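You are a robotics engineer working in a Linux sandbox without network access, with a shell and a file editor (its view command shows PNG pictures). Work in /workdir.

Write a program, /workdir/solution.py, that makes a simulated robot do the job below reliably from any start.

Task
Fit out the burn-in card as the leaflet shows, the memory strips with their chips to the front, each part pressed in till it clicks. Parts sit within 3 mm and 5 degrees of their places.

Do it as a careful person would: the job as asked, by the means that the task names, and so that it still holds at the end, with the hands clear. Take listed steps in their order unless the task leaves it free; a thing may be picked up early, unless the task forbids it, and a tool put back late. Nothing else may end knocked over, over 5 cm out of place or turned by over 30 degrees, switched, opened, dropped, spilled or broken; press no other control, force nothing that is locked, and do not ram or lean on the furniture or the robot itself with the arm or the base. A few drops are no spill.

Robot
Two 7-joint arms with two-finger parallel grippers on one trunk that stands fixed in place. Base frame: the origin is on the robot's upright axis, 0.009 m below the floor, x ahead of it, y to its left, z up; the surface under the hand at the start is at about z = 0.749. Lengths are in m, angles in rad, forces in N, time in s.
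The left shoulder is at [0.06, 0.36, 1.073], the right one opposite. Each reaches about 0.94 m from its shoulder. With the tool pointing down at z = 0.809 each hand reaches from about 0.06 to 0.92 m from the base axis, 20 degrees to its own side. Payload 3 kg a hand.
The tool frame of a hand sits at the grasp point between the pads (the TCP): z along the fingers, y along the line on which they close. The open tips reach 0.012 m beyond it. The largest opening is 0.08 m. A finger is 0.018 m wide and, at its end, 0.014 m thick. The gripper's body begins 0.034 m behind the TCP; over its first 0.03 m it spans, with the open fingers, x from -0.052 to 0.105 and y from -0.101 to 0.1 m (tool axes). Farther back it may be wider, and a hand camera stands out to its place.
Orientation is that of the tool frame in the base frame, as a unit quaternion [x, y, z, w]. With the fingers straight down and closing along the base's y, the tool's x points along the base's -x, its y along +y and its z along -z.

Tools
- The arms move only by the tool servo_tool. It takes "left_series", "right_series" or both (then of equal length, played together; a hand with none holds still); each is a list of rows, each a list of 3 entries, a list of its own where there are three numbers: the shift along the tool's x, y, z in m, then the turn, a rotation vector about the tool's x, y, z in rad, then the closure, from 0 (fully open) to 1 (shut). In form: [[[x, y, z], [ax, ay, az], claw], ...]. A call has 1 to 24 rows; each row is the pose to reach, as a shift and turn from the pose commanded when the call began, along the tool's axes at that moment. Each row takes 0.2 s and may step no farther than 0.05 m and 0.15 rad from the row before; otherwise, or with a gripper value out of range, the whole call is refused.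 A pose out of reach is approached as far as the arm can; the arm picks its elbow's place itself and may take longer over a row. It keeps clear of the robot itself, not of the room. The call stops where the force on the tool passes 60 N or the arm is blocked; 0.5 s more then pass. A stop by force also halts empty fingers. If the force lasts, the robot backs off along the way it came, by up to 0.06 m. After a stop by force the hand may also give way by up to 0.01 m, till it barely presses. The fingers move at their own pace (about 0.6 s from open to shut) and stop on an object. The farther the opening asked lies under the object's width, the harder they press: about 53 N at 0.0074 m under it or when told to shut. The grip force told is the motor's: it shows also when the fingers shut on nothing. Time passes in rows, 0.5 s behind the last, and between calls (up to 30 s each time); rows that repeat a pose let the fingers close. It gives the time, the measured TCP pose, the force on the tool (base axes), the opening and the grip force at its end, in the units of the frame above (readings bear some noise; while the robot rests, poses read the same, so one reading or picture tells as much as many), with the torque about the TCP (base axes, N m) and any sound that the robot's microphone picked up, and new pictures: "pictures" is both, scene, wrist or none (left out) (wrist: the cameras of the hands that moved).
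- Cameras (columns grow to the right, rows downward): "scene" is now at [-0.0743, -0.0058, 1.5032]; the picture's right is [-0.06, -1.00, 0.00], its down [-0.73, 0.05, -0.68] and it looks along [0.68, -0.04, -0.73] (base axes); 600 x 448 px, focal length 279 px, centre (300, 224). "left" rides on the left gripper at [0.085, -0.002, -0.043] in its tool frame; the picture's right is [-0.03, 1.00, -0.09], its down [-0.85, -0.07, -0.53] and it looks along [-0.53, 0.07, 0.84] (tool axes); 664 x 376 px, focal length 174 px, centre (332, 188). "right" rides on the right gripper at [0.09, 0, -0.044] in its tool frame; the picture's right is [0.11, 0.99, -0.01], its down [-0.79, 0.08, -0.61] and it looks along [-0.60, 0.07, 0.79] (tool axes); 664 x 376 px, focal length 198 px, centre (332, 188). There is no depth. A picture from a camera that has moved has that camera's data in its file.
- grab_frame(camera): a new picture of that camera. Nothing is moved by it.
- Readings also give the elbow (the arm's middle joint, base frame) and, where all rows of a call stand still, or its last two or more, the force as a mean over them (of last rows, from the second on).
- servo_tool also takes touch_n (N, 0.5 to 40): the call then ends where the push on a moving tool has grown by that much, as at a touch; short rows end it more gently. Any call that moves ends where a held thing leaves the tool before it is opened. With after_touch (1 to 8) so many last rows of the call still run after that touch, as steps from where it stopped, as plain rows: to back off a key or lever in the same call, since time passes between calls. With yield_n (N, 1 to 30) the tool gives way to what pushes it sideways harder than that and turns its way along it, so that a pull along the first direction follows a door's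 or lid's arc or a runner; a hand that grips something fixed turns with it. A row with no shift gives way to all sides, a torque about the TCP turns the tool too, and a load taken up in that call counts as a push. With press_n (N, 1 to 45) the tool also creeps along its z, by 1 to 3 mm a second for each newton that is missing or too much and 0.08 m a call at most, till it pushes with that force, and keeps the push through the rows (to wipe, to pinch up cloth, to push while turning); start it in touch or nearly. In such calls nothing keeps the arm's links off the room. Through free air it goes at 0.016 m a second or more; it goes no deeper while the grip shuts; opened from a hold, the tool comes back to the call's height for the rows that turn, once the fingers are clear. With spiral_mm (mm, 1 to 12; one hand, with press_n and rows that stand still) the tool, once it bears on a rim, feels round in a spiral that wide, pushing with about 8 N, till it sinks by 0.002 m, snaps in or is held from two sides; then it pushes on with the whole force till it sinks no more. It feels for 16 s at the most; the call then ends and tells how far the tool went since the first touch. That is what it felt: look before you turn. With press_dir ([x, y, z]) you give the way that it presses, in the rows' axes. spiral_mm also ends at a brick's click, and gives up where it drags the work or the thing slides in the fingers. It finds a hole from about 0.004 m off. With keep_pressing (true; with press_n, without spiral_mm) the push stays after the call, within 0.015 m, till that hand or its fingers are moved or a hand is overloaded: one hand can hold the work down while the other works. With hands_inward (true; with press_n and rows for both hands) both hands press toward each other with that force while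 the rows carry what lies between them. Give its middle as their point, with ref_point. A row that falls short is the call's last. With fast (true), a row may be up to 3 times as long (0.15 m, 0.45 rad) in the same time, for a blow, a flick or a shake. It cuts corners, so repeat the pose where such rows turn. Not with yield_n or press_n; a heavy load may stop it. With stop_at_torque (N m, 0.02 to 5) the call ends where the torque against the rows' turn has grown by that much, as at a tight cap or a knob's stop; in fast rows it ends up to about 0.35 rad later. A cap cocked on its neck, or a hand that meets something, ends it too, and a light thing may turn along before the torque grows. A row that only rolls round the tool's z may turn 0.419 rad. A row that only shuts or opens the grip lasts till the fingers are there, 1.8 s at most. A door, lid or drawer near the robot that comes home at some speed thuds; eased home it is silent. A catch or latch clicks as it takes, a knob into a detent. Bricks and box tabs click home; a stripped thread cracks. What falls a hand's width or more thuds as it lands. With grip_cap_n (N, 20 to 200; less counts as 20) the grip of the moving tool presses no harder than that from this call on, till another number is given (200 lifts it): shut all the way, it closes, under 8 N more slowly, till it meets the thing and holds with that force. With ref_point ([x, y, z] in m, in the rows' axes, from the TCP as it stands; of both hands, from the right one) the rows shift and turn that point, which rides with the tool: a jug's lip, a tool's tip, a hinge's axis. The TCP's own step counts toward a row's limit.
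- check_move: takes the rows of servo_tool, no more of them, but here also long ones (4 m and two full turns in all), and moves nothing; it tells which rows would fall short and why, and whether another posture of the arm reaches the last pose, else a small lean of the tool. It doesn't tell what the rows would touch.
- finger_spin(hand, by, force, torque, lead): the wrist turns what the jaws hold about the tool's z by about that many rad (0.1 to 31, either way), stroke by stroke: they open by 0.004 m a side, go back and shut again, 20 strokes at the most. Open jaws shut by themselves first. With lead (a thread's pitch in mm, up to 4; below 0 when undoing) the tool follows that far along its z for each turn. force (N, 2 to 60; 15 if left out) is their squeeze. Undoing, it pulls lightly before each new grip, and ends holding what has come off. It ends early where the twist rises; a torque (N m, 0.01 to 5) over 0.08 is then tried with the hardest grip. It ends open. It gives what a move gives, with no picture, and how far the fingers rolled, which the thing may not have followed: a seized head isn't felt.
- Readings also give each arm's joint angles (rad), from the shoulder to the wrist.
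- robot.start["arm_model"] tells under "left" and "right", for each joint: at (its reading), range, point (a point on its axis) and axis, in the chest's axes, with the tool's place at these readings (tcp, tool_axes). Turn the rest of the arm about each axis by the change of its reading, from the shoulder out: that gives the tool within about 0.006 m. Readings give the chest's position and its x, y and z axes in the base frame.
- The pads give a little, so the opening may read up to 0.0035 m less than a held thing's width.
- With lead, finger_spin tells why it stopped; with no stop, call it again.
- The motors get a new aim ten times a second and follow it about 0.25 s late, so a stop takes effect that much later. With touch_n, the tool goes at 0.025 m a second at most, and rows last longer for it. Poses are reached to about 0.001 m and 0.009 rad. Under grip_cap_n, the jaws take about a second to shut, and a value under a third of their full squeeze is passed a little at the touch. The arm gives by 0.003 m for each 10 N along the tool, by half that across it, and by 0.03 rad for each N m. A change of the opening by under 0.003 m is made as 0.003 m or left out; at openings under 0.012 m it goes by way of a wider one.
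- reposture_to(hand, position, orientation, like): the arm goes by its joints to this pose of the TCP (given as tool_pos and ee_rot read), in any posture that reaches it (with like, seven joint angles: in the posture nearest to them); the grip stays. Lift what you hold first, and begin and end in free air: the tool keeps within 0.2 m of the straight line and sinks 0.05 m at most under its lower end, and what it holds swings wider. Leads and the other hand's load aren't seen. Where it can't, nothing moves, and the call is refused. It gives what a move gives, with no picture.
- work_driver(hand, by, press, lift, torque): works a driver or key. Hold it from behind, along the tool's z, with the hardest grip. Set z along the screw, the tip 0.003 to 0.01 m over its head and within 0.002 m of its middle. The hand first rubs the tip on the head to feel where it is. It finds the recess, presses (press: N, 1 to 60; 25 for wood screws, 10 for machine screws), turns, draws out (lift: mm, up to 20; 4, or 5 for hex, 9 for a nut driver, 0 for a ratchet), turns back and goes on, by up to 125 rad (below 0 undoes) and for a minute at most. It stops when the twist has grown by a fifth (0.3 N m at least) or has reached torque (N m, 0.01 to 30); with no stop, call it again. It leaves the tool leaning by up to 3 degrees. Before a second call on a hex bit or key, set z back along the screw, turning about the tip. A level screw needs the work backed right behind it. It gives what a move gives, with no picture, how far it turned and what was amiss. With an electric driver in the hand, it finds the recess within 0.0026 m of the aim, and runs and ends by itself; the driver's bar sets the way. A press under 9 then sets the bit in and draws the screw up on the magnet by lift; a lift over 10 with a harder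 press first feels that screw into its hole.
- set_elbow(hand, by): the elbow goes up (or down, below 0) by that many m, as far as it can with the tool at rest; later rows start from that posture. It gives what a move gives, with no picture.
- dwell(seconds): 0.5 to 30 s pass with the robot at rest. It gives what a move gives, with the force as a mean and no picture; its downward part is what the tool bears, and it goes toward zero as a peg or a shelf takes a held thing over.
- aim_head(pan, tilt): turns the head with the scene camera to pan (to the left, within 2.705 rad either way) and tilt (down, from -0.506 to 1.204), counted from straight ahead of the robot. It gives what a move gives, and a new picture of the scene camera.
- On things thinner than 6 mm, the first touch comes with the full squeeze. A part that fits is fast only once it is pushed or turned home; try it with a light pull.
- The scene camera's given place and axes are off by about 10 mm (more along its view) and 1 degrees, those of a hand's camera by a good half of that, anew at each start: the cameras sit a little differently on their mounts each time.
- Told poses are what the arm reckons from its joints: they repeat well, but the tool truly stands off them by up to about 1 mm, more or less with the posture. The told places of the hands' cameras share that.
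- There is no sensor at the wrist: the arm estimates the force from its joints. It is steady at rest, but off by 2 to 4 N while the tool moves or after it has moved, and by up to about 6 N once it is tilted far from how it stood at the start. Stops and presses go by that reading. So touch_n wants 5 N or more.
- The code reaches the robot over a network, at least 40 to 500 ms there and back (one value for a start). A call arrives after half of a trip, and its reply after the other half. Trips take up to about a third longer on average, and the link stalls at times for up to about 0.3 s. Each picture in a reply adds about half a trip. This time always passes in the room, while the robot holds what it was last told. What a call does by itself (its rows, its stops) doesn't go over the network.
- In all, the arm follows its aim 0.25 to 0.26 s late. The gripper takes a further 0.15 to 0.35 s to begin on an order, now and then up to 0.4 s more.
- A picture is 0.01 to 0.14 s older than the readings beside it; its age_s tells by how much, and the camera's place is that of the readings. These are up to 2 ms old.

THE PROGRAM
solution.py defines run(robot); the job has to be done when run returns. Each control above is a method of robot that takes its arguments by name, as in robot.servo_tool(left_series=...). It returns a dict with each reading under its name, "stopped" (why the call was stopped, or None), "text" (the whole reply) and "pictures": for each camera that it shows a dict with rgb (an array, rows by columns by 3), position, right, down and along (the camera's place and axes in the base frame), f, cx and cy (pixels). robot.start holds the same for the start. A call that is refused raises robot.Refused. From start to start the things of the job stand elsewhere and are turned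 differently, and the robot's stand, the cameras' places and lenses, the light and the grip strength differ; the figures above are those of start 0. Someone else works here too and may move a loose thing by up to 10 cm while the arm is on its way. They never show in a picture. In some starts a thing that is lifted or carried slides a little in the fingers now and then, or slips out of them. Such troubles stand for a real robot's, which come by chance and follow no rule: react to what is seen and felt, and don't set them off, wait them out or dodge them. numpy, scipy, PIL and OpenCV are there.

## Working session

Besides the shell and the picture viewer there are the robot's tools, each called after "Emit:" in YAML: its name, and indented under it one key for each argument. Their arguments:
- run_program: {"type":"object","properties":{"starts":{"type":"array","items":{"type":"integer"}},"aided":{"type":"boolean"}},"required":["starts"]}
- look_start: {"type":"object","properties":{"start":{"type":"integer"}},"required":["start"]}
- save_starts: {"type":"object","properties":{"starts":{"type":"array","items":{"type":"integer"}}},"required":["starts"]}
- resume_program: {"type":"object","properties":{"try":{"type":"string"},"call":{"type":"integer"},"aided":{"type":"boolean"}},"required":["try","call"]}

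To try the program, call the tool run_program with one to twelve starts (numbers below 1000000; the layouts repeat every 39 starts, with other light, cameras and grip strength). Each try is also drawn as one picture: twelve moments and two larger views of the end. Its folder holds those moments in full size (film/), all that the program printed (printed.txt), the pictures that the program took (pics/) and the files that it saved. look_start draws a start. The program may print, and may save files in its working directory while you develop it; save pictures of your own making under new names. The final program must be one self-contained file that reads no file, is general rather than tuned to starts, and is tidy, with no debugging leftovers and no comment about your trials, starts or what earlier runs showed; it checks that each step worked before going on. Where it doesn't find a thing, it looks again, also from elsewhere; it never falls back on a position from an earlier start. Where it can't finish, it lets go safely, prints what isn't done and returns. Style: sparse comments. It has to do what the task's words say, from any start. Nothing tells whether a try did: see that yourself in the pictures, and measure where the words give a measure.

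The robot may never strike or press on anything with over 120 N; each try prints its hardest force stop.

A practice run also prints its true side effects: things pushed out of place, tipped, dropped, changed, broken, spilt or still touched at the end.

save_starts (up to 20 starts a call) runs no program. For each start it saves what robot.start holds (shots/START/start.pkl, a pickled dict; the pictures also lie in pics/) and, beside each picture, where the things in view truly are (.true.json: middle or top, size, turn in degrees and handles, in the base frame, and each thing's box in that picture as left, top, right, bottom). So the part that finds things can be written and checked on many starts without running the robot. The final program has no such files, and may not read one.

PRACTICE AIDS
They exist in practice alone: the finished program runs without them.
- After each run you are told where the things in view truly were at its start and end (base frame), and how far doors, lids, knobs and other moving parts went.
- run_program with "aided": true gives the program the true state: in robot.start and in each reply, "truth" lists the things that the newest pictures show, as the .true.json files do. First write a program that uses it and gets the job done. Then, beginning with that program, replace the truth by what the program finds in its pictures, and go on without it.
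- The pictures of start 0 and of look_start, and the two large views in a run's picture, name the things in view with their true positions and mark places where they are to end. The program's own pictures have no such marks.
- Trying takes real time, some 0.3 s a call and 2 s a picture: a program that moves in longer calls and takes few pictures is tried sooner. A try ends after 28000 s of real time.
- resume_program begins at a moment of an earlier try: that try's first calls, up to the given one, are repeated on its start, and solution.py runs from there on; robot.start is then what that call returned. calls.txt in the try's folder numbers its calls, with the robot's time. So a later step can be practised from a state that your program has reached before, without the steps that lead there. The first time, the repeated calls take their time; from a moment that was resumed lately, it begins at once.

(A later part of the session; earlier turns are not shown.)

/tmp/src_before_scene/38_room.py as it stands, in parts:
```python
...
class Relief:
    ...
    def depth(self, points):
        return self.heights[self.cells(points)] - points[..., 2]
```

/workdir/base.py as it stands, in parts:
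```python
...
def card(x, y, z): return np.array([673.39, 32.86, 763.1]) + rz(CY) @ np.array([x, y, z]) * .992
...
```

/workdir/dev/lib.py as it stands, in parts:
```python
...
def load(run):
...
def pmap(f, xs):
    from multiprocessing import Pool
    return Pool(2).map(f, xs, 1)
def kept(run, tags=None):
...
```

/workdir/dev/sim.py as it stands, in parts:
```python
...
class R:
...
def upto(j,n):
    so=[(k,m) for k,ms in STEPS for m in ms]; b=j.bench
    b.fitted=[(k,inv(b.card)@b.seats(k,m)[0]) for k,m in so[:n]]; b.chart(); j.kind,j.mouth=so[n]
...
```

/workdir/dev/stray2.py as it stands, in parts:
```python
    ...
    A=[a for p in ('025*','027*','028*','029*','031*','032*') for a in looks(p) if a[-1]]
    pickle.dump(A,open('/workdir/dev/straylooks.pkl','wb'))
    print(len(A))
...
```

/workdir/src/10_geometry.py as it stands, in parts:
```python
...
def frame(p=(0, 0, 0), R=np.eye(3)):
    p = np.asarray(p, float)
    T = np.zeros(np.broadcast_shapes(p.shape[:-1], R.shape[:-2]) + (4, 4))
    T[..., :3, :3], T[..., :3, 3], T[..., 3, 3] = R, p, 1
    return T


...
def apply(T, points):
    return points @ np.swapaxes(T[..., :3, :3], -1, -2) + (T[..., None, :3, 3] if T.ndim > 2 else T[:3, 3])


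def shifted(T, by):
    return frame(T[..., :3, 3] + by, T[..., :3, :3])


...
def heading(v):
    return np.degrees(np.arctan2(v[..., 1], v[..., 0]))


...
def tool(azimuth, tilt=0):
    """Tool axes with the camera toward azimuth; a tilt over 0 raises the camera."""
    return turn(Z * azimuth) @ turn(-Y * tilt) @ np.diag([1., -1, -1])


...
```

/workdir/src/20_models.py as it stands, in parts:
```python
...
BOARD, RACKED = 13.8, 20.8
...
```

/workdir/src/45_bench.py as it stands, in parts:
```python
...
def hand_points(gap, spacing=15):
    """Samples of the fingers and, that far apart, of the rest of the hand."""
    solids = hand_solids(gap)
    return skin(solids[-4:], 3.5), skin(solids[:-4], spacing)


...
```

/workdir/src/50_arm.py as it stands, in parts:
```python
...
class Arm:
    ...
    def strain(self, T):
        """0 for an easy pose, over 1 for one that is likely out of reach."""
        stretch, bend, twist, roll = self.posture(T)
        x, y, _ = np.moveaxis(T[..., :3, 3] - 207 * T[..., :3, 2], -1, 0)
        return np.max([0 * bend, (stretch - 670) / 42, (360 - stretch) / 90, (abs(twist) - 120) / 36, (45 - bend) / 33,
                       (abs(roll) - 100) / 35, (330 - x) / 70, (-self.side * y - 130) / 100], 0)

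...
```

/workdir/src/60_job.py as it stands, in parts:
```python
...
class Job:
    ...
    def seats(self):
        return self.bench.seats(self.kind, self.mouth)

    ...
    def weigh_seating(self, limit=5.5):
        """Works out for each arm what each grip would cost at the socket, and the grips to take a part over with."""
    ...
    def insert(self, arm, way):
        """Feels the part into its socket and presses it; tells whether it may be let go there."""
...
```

```bash
cd /workdir && sed -n 382,415p src/60_job.py; cat src/10_geometry.py; cat runs/035_start24/log.txt | cut -c1-200 | head -60; ls runs/035_start24; cat runs/035_start24/printed.txt
```

```text
    def come_near(self, way, gap):
        """Brings the hand close to the part and checks that it is still there; gives its pose and the shot."""
        way.arm.jaws = gap
        way.arm.travel(way.part @ way.grip @ frame(-45 * Z))
        shot = way.arm.shoot()
        seen, share = fit_edges([shot], self.shape, way.part, (1, 1, .3, .01, .01, 1), reaches=(3, 2, 1.5, 1.2))
        log('  confirm', difference(seen, way.part)[[0, 1, 2, 5]], round(share, 2))  #D
        keep('confirm', [shot], self.kind, way.part)  #D
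        if share < (.2 if self.kind == 'strip' else .3):
            raise Trouble('it was moved')
        return way.part if self.kind == 'strip' else seen, shot

    def drag(self, way):
        arm, (T, _) = way.arm, self.come_near(way, 0)
        self.hints[self.kind].append(T[:3, 3] + way.pull * .8)
        arm.go(shifted(T @ way.grip, 18 * Z), 10)
        if arm.feel(-24 * Z, 1.5) < 11:
            start = shifted(arm.aim, -3 * Z)
            log('  drag', (arm.aim - T @ way.grip)[2, 3], arm.read('ft_force'))  #D
            arm.play([start] * 2 + arm.line(start, shifted(start, way.pull), 3))
            log('  dragged', (arm.aim - arm.pose)[:3, 3], arm.read('ft_force'))  #D
        arm.go(shifted(arm.aim, 30 * Z), 8)

    def take(self, way):
        """Grips the part and lifts it free of any stand."""
        arm, grip, width = way.arm, way.grip, way.width
        T, shot = self.come_near(way, width + SLACK)
        above, goal = arm.aim, T @ grip
        arm.go(goal @ frame(-45 * Z))
        grounded = self.bench.exact.depth(apply(goal, hand_points(round(width))[0])).max() > -1.6
        left = arm.feel(goal[:3, 2] * 30, 4)
        left = left + 15 if left else arm.feel(goal[:3, 2] * (15 + 3 * grounded), 1.5)
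        log('  down', grounded, round(left, 1), arm.read('ft_force'))  #D
        if left > (7 if grounded else 2.5):
"""Fits out the burn-in card. Lengths are in mm, angles in degrees, poses are 4 x 4 matrices."""
import contextlib
import copy
import itertools
from collections import namedtuple
from functools import cached_property, lru_cache

import cv2
import numpy as np
from scipy import ndimage
from scipy.spatial import ConvexHull
from scipy.spatial.transform import Rotation

X, Y, Z = np.eye(3)
CORNERS = np.array(list(itertools.product((-1, 1), repeat=3)))
norm = np.linalg.norm
SIGHTS = np.array([v / norm(v) for v in itertools.product(range(-3, 4), repeat=3) if max(np.abs(v)) == 3])


class Trouble(Exception):
    """A step didn't work out."""


# ---------------------------------------------------------------- geometry

def unit(v):
    return v / (norm(v, axis=-1, keepdims=True) + 1e-12)


def turn(vector):
    return Rotation.from_rotvec(vector, degrees=True).as_matrix()


def turn_of(R):
    return Rotation.from_matrix(R).as_rotvec(degrees=True)


def frame(p=(0, 0, 0), R=np.eye(3)):
    p = np.asarray(p, float)
    T = np.zeros(np.broadcast_shapes(p.shape[:-1], R.shape[:-2]) + (4, 4))
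    T[..., :3, :3], T[..., :3, 3], T[..., 3, 3] = R, p, 1
    return T


def inv(T):
    return np.linalg.inv(T)


def apply(T, points):
    return points @ np.swapaxes(T[..., :3, :3], -1, -2) + (T[..., None, :3, 3] if T.ndim > 2 else T[:3, 3])


def shifted(T, by):
    return frame(T[..., :3, 3] + by, T[..., :3, :3])


def nudged(T, x):
    """T shifted by x[:3] and turned about its own origin by x[3:6]."""
    return frame(T[..., :3, 3] + x[..., :3], turn(x[..., 3:6]) @ T[..., :3, :3])


def difference(A, B):
    return np.concatenate([A[..., :3, 3] - B[:3, 3], turn_of(A[..., :3, :3] @ B[:3, :3].T)], -1)


def heading(v):
    return np.degrees(np.arctan2(v[..., 1], v[..., 0]))


def wrap(degrees):
    return (degrees + 180) % 360 - 180


def angle(a, b, axis):
    return np.degrees(np.arctan2((np.cross(a, b) * axis).sum(-1), (a * b).sum(-1)))


def swing(a, b):
    """The shortest turn from direction a to direction b."""
    axis = np.cross(a, b)
    return unit(axis) * np.degrees(np.arctan2(norm(axis), a @ b))


def tool(azimuth, tilt=0):
    """Tool axes with the camera toward azimuth; a tilt over 0 raises the camera."""
    return turn(Z * azimuth) @ turn(-Y * tilt) @ np.diag([1., -1, -1])


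def box(x, y, low, high, width, depth, bevel=0):
    half = np.array([width, depth, high - low]) / 2
    points = np.vstack([CORNERS * (half - bevel * (1 - e)) for e in np.eye(3)]) if bevel else CORNERS * half
    return points + [x, y, (low + high) / 2]


def rod(x, y, low, high, radius):
    a = np.arange(12) * np.pi / 6
    return np.vstack([np.c_[x + radius * np.cos(a), y + radius * np.sin(a), 0 * a + z] for z in (low, high)])


def solve(residuals, x, prior, spread, soft, rounds=3):
    """Robust least squares with x held near prior by spread; gives x and its covariance."""
    for _ in range(rounds):
        r = residuals(x)
        J = np.array([residuals(x + e * .01) - r for e in np.eye(len(x))]).T / .01
        weighted = J.T / (1 + (r / soft) ** 2)
        cov = inv(weighted @ J + np.diag(np.power(spread, -2.)))
        x = x - cov @ (weighted @ r + (x - prior) / np.square(spread))
    return x, cov


class Shape:
    """Convex solids, each as (material, corner points), with samples along their edges."""

    def __init__(self, solids, scale=1., spacing=1.5):
        self.solids = [(material, points * scale) for material, points in solids]
        self.materials, self.spacing = sorted({material for material, _ in solids}), spacing
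        self.hulls = [ConvexHull(points) for _, points in self.solids]
        self.corners = np.vstack([points for _, points in self.solids])
        self.is_long = np.ptp(self.corners) > 100
        planes = [np.unique(hull.equations.round(5), axis=0) for hull in self.hulls]
        self.planes = np.vstack(planes)
        self.first = np.cumsum([0] + [len(p) for p in planes])[:-1]
        rows = []
        for (material, points), hull in zip(self.solids, self.hulls):
            for face, side in itertools.product(range(0 if material in FAINT else hull.nsimplex), range(3)):
                other = hull.neighbors[face, side]
                n1, n2 = hull.equations[[face, other], :3]
                if other < face or n1 @ n2 > .999:
                    continue
                a, b = points[np.delete(hull.simplices[face], side)]
                count = int(norm(b - a) / spacing + .3)
                rows += [[*(a + (b - a) * (k + .5) / count), *unit(b - a), *n1, *n2, material in BY_HUE]
                         for k in range(count)]
        self.edge, self.along, self.n1, self.n2, by_hue = np.split(np.reshape(rows, (-1, 13)), [3, 6, 9, 12], 1)
        self.by_hue = by_hue[:, 0] > 0

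    def depth(self, points):
        """How deep each point lies in each solid."""
        return -np.maximum.reduceat(points @ self.planes[:, :3].T + self.planes[:, 3], self.first, 1)

    def hides(self, points, eye):
        a = points @ self.planes[:, :3].T + self.planes[:, 3] + .02
        b = self.planes[:, :3] @ eye + self.planes[:, 3] + .02
        t = a / (a - b + 1e-12)
        enter = np.maximum.reduceat(np.where(b < a, t, 0), self.first, 1)
        leave = np.minimum.reduceat(np.where(b >= a, t, 1), self.first, 1)
        return (np.maximum(enter, 0) < leave).any(1)

    def visible_edges(self, eye):
        sight = unit(eye - self.edge)
        a, b = (sight * self.n1).sum(1), (sight * self.n2).sum(1)
        crease = ~self.by_hue & (a > .3) & (b > .3) & ((self.n1 * self.n2).sum(1) < .5)
        k = np.flatnonzero((a * b < 0) | crease)
        return k[~self.hides(self.edge[k], eye)]

    @cached_property
    def resting_sides(self):
        """The normals of the hull's broad sides over which the origin lies."""
        hull = ConvexHull(self.corners)
        a, b, c = np.moveaxis(self.corners[hull.simplices], 1, 0)
        normals, offsets = hull.equations[:, :3], hull.equations[:, 3]
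        stable = (offsets - offsets[:, None] * normals @ normals.T).max(1) < .01
        return normals[stable & (norm(np.cross(b - a, c - a), axis=1) > hull.area / 25)]

    @cached_property
    def aspects(self):
        """Samples of the faces and of the edges, and the area or length that each stands for from each of SIGHTS."""
        random, points, areas, materials = np.random.default_rng(0), [], [], []
        density = 2500 / sum(hull.area for hull in self.hulls)
        for (material, corners), hull in zip(self.solids, self.hulls):
            for (a, b, c), plane in zip(corners[hull.simplices], hull.equations):
                area = norm(np.cross(b - a, c - a)) / 2
                count = int(area * density) + 1
                points += list(random.dirichlet([1, 1, 1], count) @ [a, b, c])
                areas += [plane[:3] * area / count] * count
                materials += [self.materials.index(material)] * count
        points, materials = np.array(points), np.array(materials)
        seen = np.maximum(SIGHTS @ np.transpose(areas), 0) * [~self.hides(points, sight * 500) for sight in SIGHTS]
        faces, face_weights = thin_out(np.c_[points, materials * 1e3], seen, 150)
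        seen = np.array([np.bincount(self.visible_edges(sight * 500), minlength=len(self.edge)) for sight in SIGHTS])
        edges, edge_weights = thin_out(np.c_[self.edge, abs(self.along) * 1e3], seen * self.spacing, 110)
        return points[faces], materials[faces], face_weights, self.edge[edges], self.along[edges], edge_weights


def thin_out(points, weights, count):
    """Evenly spread picks among the points, each with the weights of the points nearest to it."""
    used = weights.astype(bool).mean(0) > .03
    picks, distance, owner = [], np.where(used, np.inf, 0), np.zeros(len(points), int)
    while len(picks) < count and distance.any():
        picks.append(distance.argmax())
        away = norm(points - points[picks[-1]], axis=1)
        owner[away < distance] = len(picks) - 1
        distance = np.minimum(distance, away)
    return picks, ((weights * used) @ np.eye(len(picks))[owner]).astype(np.float32)
  mem 110
None None t 0.0
card like 0.68
  mem 232
cal right 10 [679.05 -6.77 750.76] 0.9862 0.79 [1.78 3.5 -17. -0.02 -0.12 -0.34]
cal left 10 [679.56 -6.76 751.34] 0.9868 0.63 [1.5 -0.26 -12.41 0.46 0.02 -0.03]
relay (83, 60, 7.3) t 134.7
  mem 315
holder [668.14 -211.19 737.16] 0.68 22
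  mem 358
leads [([754.0, -310.0], 0.89), ([600.0, -361.0], 0.25), ([416.0, -133.0], 0.56), ([504.0, -273.0], 0.49), ([575.0, -187.0], 0.38), ([416.0, -82.0], 0.26)]
fuse (83, 22, 7.8) t 234.4
leads [([569.0, -189.0], 0.76), ([411.0, -77.0], 0.75), ([759.0, -309.0], 0.29), ([598.0, -351.0], 0.44), ([705.0, 315.0], 0.38), ([675.0, -246.0], 0.53)]
flash (-76, -52, 7.3) t 234.4
leads [([751.0, -308.0], 0.3), ([594.0, -364.0], 0.39), ([415.0, -133.0], 0.9), ([504.0, -274.0], 0.91), ([820.0, 10.0], 0.37), ([851.0, 169.0], 0.24)]
  mem 395
  locate [825.18 9.46 767.31] 0.32 
sink (24, -52, 5.9) t 279.8
leads [([695.0, -296.0], 0.84), ([645.0, -246.0], 0.36), ([762.0, 19.0], 0.34), ([583.0, -243.0], 0.28), ([748.0, -48.0], 0.37), ([636.0, 102.0], 0.28), ([416.0, -134.0], 0.51), ([506.0, -272.0], 0.59
link (77, -36, 9.5) t 279.8
leads [([674.0, -232.0], 0.92), ([506.0, -78.0], 0.9), ([827.0, 22.0], 0.21), ([844.0, 175.0], 0.3), ([600.0, -335.0], 0.2), ([615.0, -361.0], 0.17)]
strip (-22, 70, 8.1) t 279.8
  mem 437
  strip [-0.5 0. -0.7 -0. 0. 0.6] 0.61 
  strip [0.5 0.6 -0.6 0. -0. 1.1] 0.59 
  strip [-0.8 -0.2 -0.6 0. -0. 0.3] 0.66 
  strip [-0.6 0.3 -0.6 0. -0. -0.1] 0.56 
  rack [628.41 222.53] 0.58
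  mem 475
  pick left 12.1 w 2 tilt 10 grip [-7.9 0. 12.77] 
  confirm [0.41 1.04 -0.02 0.14] 0.63
  down False 0.0 [0.9 1.7 0.8]
  closed 2.4 1.6 53.7 [0.9 1.9 0.7]
  change 0.0
  seat cost [inf]
  offers [None, None, None, None, None, None] 0
TROUBLE it can't be fitted as it is held
strip (-22, 70, 8.1) t 370.9
  mem 552
  locate [470.31 45.46 737.26] 0.84 
  pick right 12.4 w 30 tilt 0 grip [0. 11.2 0.] 
  confirm [0.51 0.21 0.29 -0.19] 0.92
  down True 3.5 [0.3 -0.6 -1.4]
  closed 29.6 29.7 16.1 [-1. -1.4 5.5]
  seat cost [inf]
  offers [None, None, None, None, None, None] 0
TROUBLE it can't be fitted as it is held
strip (-22, 70, 8.1) t 449.9
  mem 587
  locate [499.22 29.35 737.39] 0.83 
  pick right 12.4 w 30 tilt 0 grip [0. 11.2 0.] 
  confirm [0.08 0.12 0.23 -0.29] 0.86
  down True 3.6 [-1.3 1.6 -0.8]
  closed 29.6 29.7 15.8 [-0.1 1.7 4.7]
  seat cost [inf]
  offers [None, None, None, None, None, None] 0
TROUBLE it can't be fitted as it is held
strip (-22, 70, 8.1) t 530.0
  locate [499.06 29.06 737.81] 0.79 
  pick right 13.2 w 30 tilt 0 grip [-32. 11.2 0.] 
calls.txt
film
film.png
kept.pkl
log.txt
pics
printed.txt
q.pkl
solution.py
fitted 11 calls 1141 pics 256 mem 587 cpu 205 ["it can't be fitted as it is held", "it can't be fitted as it is held", "it can't be fitted as it is held", "it can't be fitted as it is held", "it can't be fitted as it is held", "it can't be fitted as it is held", "it can't be fitted as it is held", "it can't be fitted as it is held"]
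```

Emit:
look_start:
  start: 24

```text
time_s: 0.0
left_tool_pos: [0.5214, 0.1909, 1.0599]
left_ee_rot: [0.001, 1.0, 0.0, -0.001]
left_ft_force: [0.0, 0.2, 0.1]
left_ft_torque: [-0.01, 0.02, 0.03]
left_opening: 0.0799
left_grasp_force: 0.1
left_joint angles: [0.262, -0.154, 0.087, 2.276, 0.016, 1.021, 0.339]
left_elbow: [0.09, 0.3451, 1.3979]
right_tool_pos: [0.6162, -0.2256, 1.0461]
right_ee_rot: [0.0, 1.0, 0.0, 0.0]
right_ft_force: [0.0, -0.2, -0.6]
right_ft_torque: [0.02, 0.01, -0.01]
right_opening: 0.0799
right_grasp_force: 0.0
right_joint angles: [0.15, 0.096, 0.091, 2.014, -0.01, 1.031, 0.244]
right_elbow: [0.1699, -0.3359, 1.3798]
chest position: [0.0001, 0.0, 1.0731]
chest axes: [[1.0, 0.0, 0.0], [0.0, 1.0, 0.0], [0.0, 0.0, 1.0]]
head pan, tilt: [-0.01, 0.867]
pictures: runs/036_start24/pics/000_scene.png, runs/036_start24/pics/000_right.png, runs/036_start24/pics/000_left.png
```

View /workdir/runs/036_start24/pics/000_scene.png

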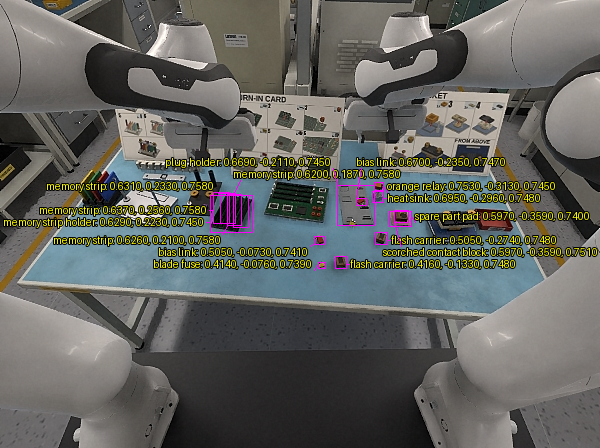

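View /workdir/runs/035_start24/film.png

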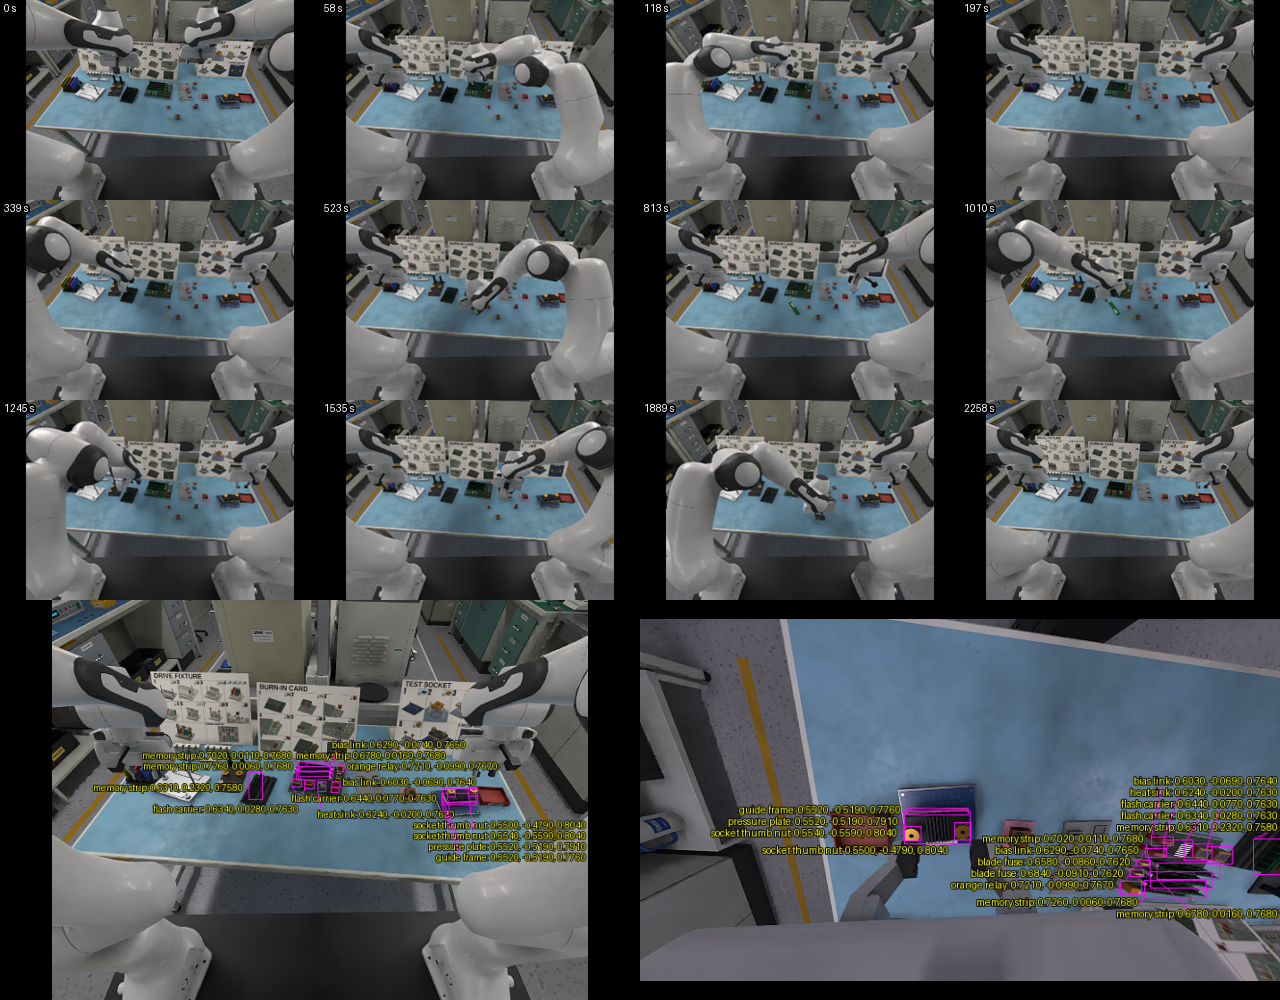

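```bash
cd /workdir; grep -h "track" runs/03[345]_start*/log.txt | awk '{gsub(/[\[\]]/,""); if ($2*$2+$3*$3>2) print}' | head -20; python3 - <<'E'
import json,glob
names=set()
for f in glob.glob('/workdir/shots/*/pics/*.true.json'):
    d=json.load(open(f))
    for t in (d if isinstance(d,list) else d.get('things',[])): names.add(t['name'])
print(sorted(names))
E
```

```text
  track 1.51 2.16 0.01 0.79 0.6 0.6 0.39
  track -0.97 1.32 0.33 1.71 0.35 0.34 0.34
  track -2.08 -1.05 -0.04 -0.94 0.5 0.45 0.29
  track -1.27 0.64 -0.41 0.25 0.45 0.42 0.43 0.45
  track 0.43 1.69 -0.64 0.05 0.47 0.47 0.4 0.47
  track 0.29 -1.6 -0.43 -0.33 0.54 0.54 0.26 0.54
['bias link', 'blade fuse', 'burn-in card', 'clamp thumb nut', 'cube sensor', 'flash carrier', 'heat sink', 'memory strip', 'memory strip holder', 'orange relay', 'plug holder', 'round sensor', 'scorched contact block', 'socket thumb nut', 'spacer sleeve', 'spare part pad']
```

```bash
cd /workdir && grep -c make_room src/60_job.py; cat src/38_room.py | sed -n 1,80p; cd dev && cat > /tmp/cr.py <<'E'
import sys; sys.path.insert(0,'/workdir/dev')
from sim import *
seen={}
for r in sorted(glob.glob('/workdir/runs/*_start*/kept.pkl')):
    s=int(r.split('_start')[1].split('/')[0]); seen[s%39]=r
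for l,r in sorted(seen.items()):
    try:
        scale,K=pickle.load(open(r,'rb'))
        sv=[k for k in K if k[0]=='survey'][0]
        j=Job(R()); b=j.bench; b.scale=scale
        b.cloud,b.card,b.stands,b.fitted=sv[2]; b.table=b.card[2,3]-BOARD*scale; b.stands=b.stands if isinstance(b.stands,dict) else {}
        upto(j,0)
        P=j.seats[0]@frame(12*Z,np.array([tool(0),tool(180)]))
        out=[b.near.depth(apply(shifted(P,-d*b.card[:3,1]),hand_points(0,6)[1])).max(1).min().round() for d in (-10,0,10,20,30,40)]
        print(l,r.split('/')[3],b.card[:2,3].round(),round(heading(b.card[:3,1])),np.array(out),[a.strain(P).round(2) for a in j.arms])
    except Exception as e: print(l,r,repr(e)[:80])
E
python3 /tmp/cr.py
```

```text
0


# ---------------------------------------------------------------- what is in the way

def stereo(a, b):
    """Points seen in two shots, the second from a little to the right of the first."""
    right = unit(b.eye - a.eye)
    down = unit(np.cross(a.pose[:3, 2], right))
    height, width = a.open.shape
    lens = np.array([[a.f, 0, width / 2 + 80], [0, a.f, height / 2], [0, 0, 1]])
    rays = np.array([right, down, np.cross(right, down)]).T @ inv(lens)
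    images, masks, slopes = [], [], []
    for shot in (a, b):
        image = np.dstack([cv2.GaussianBlur(np.sqrt(shot.rgb * 255.).astype(np.uint8), (0, 0), .6), shot.open])
        image = cv2.warpPerspective(image, shot.matrix[:, :3] @ rays, (width + 80, height),
                                    flags=cv2.INTER_CUBIC | cv2.WARP_INVERSE_MAP, borderMode=cv2.BORDER_REPLICATE)
        images.append(image[..., :3].copy())
        masks.append(image[..., 3].copy())
        slopes.append(cv2.Sobel(images[-1], cv2.CV_32F, 1, 0))
    matcher = cv2.StereoSGBM_create(0, 80, 5, 600, 4800, 1, 31, 10, 40, 2, cv2.STEREO_SGBM_MODE_HH)
    shift = matcher.compute(*images) / 16
    v, u = np.indices(shift.shape)
    partner = np.dstack([u - shift, v])
    p, q = slopes[0], sample(slopes[1], partner)
    pq, pp, qq = (cv2.blur(product.sum(2), (5, 5)) for product in (p * q, p * p, q * q))
    good = (shift > a.f / 10) & (masks[0] * sample(masks[1], partner) > 0) & (pq > .6 * np.sqrt((pp + 150) * (qq + 150)))
    return a.eye + np.dstack([u, v, good])[good] @ rays.T * a.f * norm(b.eye - a.eye) / shift[good, None]


def carve(points, shots):
    """Drops the points through which a shot sees the mat."""
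    for shot in shots:
        u, v = np.clip(shot.project(points) + .5, 0, np.subtract(shot.bare.shape[::-1], 1)).astype(int).T
        points = points[shot.bare[v, u] == 0]
    return points


def without_strays(points, table):
    """Drops small clusters that hang in the air."""
    cells = ((points - points.min(0)) / 8).astype(int)
    filled = np.zeros(cells.max(0) + 1, bool)
    filled[tuple(cells.T)] = True
    clusters = ndimage.label(filled, np.ones((3, 3, 3)))[0][tuple(cells.T)]
    return points[np.bincount(clusters, np.where(points[:, 2] < table + 30, 200, 1))[clusters] >= 200]


class Relief:
    """A height map."""

    def __init__(self, low, high, cell, heights=-1e3):
        self.low, self.high, self.cell = np.array(low), np.array(high), cell
        self.heights = np.full(((self.high - self.low) / cell).astype(int), heights, np.float32)

    def cells(self, points):
        return tuple(np.clip(((points[..., k] - self.low[k]) / self.cell + .5).astype(int), 0, size - 1)
                     for k, size in enumerate(self.heights.shape))

    def add_points(self, points):
        np.maximum.at(self.heights, self.cells(points), points[:, 2].astype(np.float32))
        return self

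    def add_solids(self, solids):
        for points in solids:
            window = tuple(slice(k.min(), k.max() + 1) for k in self.cells(points))
            planes = ConvexHull(points).equations
            side = (np.dstack(np.mgrid[window]) * self.cell + self.low) @ planes[:, :2].T + planes[:, 3] - .3
            up = planes[:, 2] > .01
            top = (-side[..., up] / planes[up, 2]).min(2)
            top[(side + top[..., None] * planes[:, 2]).max(2) > .01] = -1e3
            self.heights[window] = np.maximum(self.heights[window], top)
        return self

    def grown(self, margin):
        disc = cv2.getStructuringElement(cv2.MORPH_ELLIPSE, (2 * round(margin / self.cell) + 1,) * 2)
        return Relief(self.low, self.high, self.cell, cv2.dilate(self.heights, disc) + margin)

    def depth(self, points):
        return self.heights[self.cells(points)] - points[..., 2]
0 031_start39 [673.  33.] -1 [-51. -51. -51. -51. -51. -51.] [array([1.05, 1.31]), array([1.06, 0.  ])]
1 030_start40 [637. 106.] 5 [-51. -51. -51. -51. -51. -51.] [array([1.39, 1.39]), array([1.1 , 0.17])]
2 033_start80 [697. -40.] -1 [-50. -50. -50. -50. -50. -49.] [array([0.68, 1.15]), array([1.19, 1.12])]
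3 028_start42 [602.  -8.] 0 [-50. -50. -50. -50. -50. -50.] [array([0.01, 1.29]), array([1.24, 0.07])]
4 022_start4 [624. -56.] -5 [-34. -44. -51. -51. -51. -51.] [array([0.02, 1.3 ]), array([1.17, 0.  ])]
5 030_start44 [691.  67.] -8 [-51. -51. -51. -51. -51. -51.] [array([1.76, 1.76]), array([0.8 , 0.06])]
6 023_start6 [710.  -8.] 6 [  8. -51. -51. -51. -51. -51.] [array([1.36, 1.36]), array([1.28, 0.93])]
7 027_start46 [710.  47.] -10 [-51. -51. -51. -51. -51. -51.] [array([1.85, 1.85]), array([0.77, 0.67])]
8 033_start86 [636.  22.] -14 [-51. -51. -51. -51. -51. -51.] [array([0.04, 1.66]), array([0.78, 0.  ])]
9 024_start9 [701.  43.] 14 [-51. -51. -51. -51. -51. -51.] [array([1.85, 1.85]), array([1.42, 0.11])]
10 030_start49 [605. 158.] 20 [-51. -51. -51. -51. -51. -51.] [array([1.7, 1.7]), array([1.38, 0.4 ])]
11 023_start11 [708.  16.] 13 [-51. -51. -51. -51. -51. -51.] [array([1.61, 1.61]), array([1.42, 0.5 ])]
12 031_start51 [677.  55.] 6 [  4. -48. -48. -48. -48. -48.] [array([1.48, 1.48]), array([1.21, 0.  ])]
13 031_start52 [610.  67.] -2 [-48. -48. -48. -48. -51. -51.] [array([0.26, 1.47]), array([1.02, 0.18])]
14 033_start92 [701.  71.] -3 [-51. -51. -51. -51. -51. -51.] [array([2.13, 2.13]), array([0.92, 0.22])]
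15 029_start15 [ 614. -122.] -8 [-51. -51. -51. -51. -51. -51.] [array([0.17, 1.24]), array([1.23, 0.67])]
16 033_start133 [637.  47.] -5 [-51. -51. -51. -51. -51. -51.] [array([0.41, 1.48]), array([0.96, 0.01])]
17 029_start17 [667.  10.] 6 [ 26.  23.  -3. -51. -51. -51.] [array([0.7, 1.1]), array([1.3, 0. ])]
18 030_start18 [735. -65.] -9 [-51. -51. -51. -51. -51. -51.] [array([1.22, 1.3 ]), array([2.35, 2.35])]
19 029_start19 [606. -19.] 3 [-47. -47. -49. -48. -49. -47.] [array([0.02, 1.19]), array([1.34, 0.04])]
20 034_start20 [698. -39.] 7 [-51. -51. -51. -51. -51. -51.] [array([0.72, 0.95]), array([1.4 , 0.93])]
21 034_start21 [717. -10.] -24 [-51. -51. -51. -51. -51. -51.] [array([1.18, 1.56]), array([1.54, 1.54])]
22 034_start22 [610.  17.] 6 [-51. -51. -51. -51. -51. -51.] [array([0.  , 1.19]), array([1.33, 0.12])]
23 034_start23 [699.   3.] 12 [-51. -51. -51. -51. -51. -51.] [array([1.25, 1.25]), array([1.43, 0.43])]
24 035_start24 [679.  -7.] -11 [ 45.  31.  20.  -4. -28. -19.] [array([0.63, 1.5 ]), array([0.87, 0.61])]
25 035_start25 [ 674. -103.] 3 [-51. -51. -51. -51. -51. -51.] [array([0.  , 0.97]), array([1.4 , 1.32])]
26 035_start26 [663. 110.] 13 [-51. -51. -51. -51. -51. -51.] [array([1.95, 1.95]), array([1.27, 0.1 ])]
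27 035_start27 [712.  15.] -9 [  6. -50. -50. -50. -50. -50.] [array([1.51, 1.51]), array([0.99, 0.99])]
```

```bash
cd /workdir/dev && cat > /tmp/cr.py <<'E'
import sys; sys.path.insert(0,'/workdir/dev')
from sim import *
seen={}
for r in sorted(glob.glob('/workdir/runs/*_start*/kept.pkl')):
    s=int(r.split('_start')[1].split('/')[0]); seen[s%39]=r
def f(e):
    l,r=e
    scale,K=pickle.load(open(r,'rb'))
    sv=[k for k in K if k[0]=='survey'][0]
    j=Job(R()); b=j.bench; b.scale=scale
    b.cloud,b.card,b.stands,b.fitted=sv[2]; b.table=b.card[2,3]-BOARD*scale; b.stands=b.stands if isinstance(b.stands,dict) else {}
    upto(j,0); t=time.time(); j.weigh_seating()
    return f"{l} {[(len(t), round(float(t[0][0]),1), t[0][2][:3,3].round().tolist()) if t else None for t in j.takers.values()]} {time.time()-t:.1f}"
print('\n'.join(pmap(f,sorted(seen.items()))))
E
python3 /tmp/cr.py
```

```text
0 [(239, 1.7, [3.0, 0.0, 9.0]), (250, 0.7, [0.0, 0.0, 8.0])] 1.2
1 [(191, 2.4, [3.0, 0.0, 9.0]), (250, 0.8, [0.0, 0.0, 8.0])] 1.2
2 [(250, 1.2, [1.0, 0.0, 8.0]), (250, 2.1, [-3.0, 0.0, 9.0])] 1.1
3 [(250, 0.7, [0.0, 0.0, 8.0]), (250, 0.7, [0.0, 0.0, 8.0])] 1.2
4 [(250, 0.7, [0.0, 0.0, 8.0]), (250, 0.7, [0.0, 0.0, 8.0])] 1.1
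5 [(109, 2.9, [3.0, 0.0, 9.0]), (250, 0.7, [0.0, 0.0, 8.0])] 1.2
6 [(186, 3.0, [3.0, 0.0, 9.0]), (250, 1.6, [-1.0, 0.0, 8.0])] 1.1
7 [(94, 3.3, [3.0, 0.0, 9.0]), (250, 1.6, [-1.0, 0.0, 8.0])] 1.1
8 [(250, 0.7, [0.0, 0.0, 8.0]), (250, 0.7, [0.0, 0.0, 8.0])] 1.2
9 [None, (250, 0.7, [0.0, 0.0, 8.0])] 1.1
10 [(20, 5.2, [9.0, 0.0, 16.0]), (250, 1.0, [1.0, 0.0, 8.0])] 1.1
11 [None, (250, 1.0, [-1.0, 0.0, 8.0])] 1.1
12 [(4, 5.4, [6.0, 0.0, 18.0]), (250, 1.3, [-2.0, 0.0, 13.0])] 1.2
13 [(250, 0.8, [0.0, 0.0, 8.0]), (250, 0.8, [0.0, 0.0, 8.0])] 1.2
14 [(22, 5.0, [-0.0, 0.0, 15.0]), (250, 0.8, [0.0, 0.0, 8.0])] 1.1
15 [(250, 0.8, [0.0, 0.0, 8.0]), (250, 1.1, [-1.0, 0.0, 8.0])] 1.2
16 [(250, 1.0, [1.0, 0.0, 8.0]), (250, 0.7, [0.0, 0.0, 8.0])] 1.2
17 [None, (10, 5.2, [-10.0, 0.0, 12.0])] 1.2
18 [(216, 2.0, [3.0, 0.0, 9.0]), None] 1.1
19 [(250, 0.7, [0.0, 0.0, 8.0]), (250, 0.7, [0.0, 0.0, 8.0])] 1.2
20 [(250, 1.5, [1.0, 0.0, 8.0]), (233, 1.5, [-1.0, 0.0, 8.0])] 1.1
21 [(181, 1.6, [3.0, 0.0, 9.0]), None] 1.1
22 [(215, 1.0, [-1.0, 0.0, 8.0]), (250, 1.2, [-1.0, 0.0, 8.0])] 1.1
23 [(192, 3.1, [3.0, 0.0, 9.0]), (250, 1.0, [-1.0, 0.0, 8.0])] 1.1
24 [None, None] 1.1
25 [(250, 0.7, [0.0, 0.0, 8.0]), (218, 2.0, [-3.0, 0.0, 9.0])] 1.2
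26 [None, (250, 0.7, [0.0, 0.0, 8.0])] 1.1
27 [(137, 2.4, [3.0, 0.0, 9.0]), (147, 3.8, [-1.0, 0.0, 8.0])] 1.1
```

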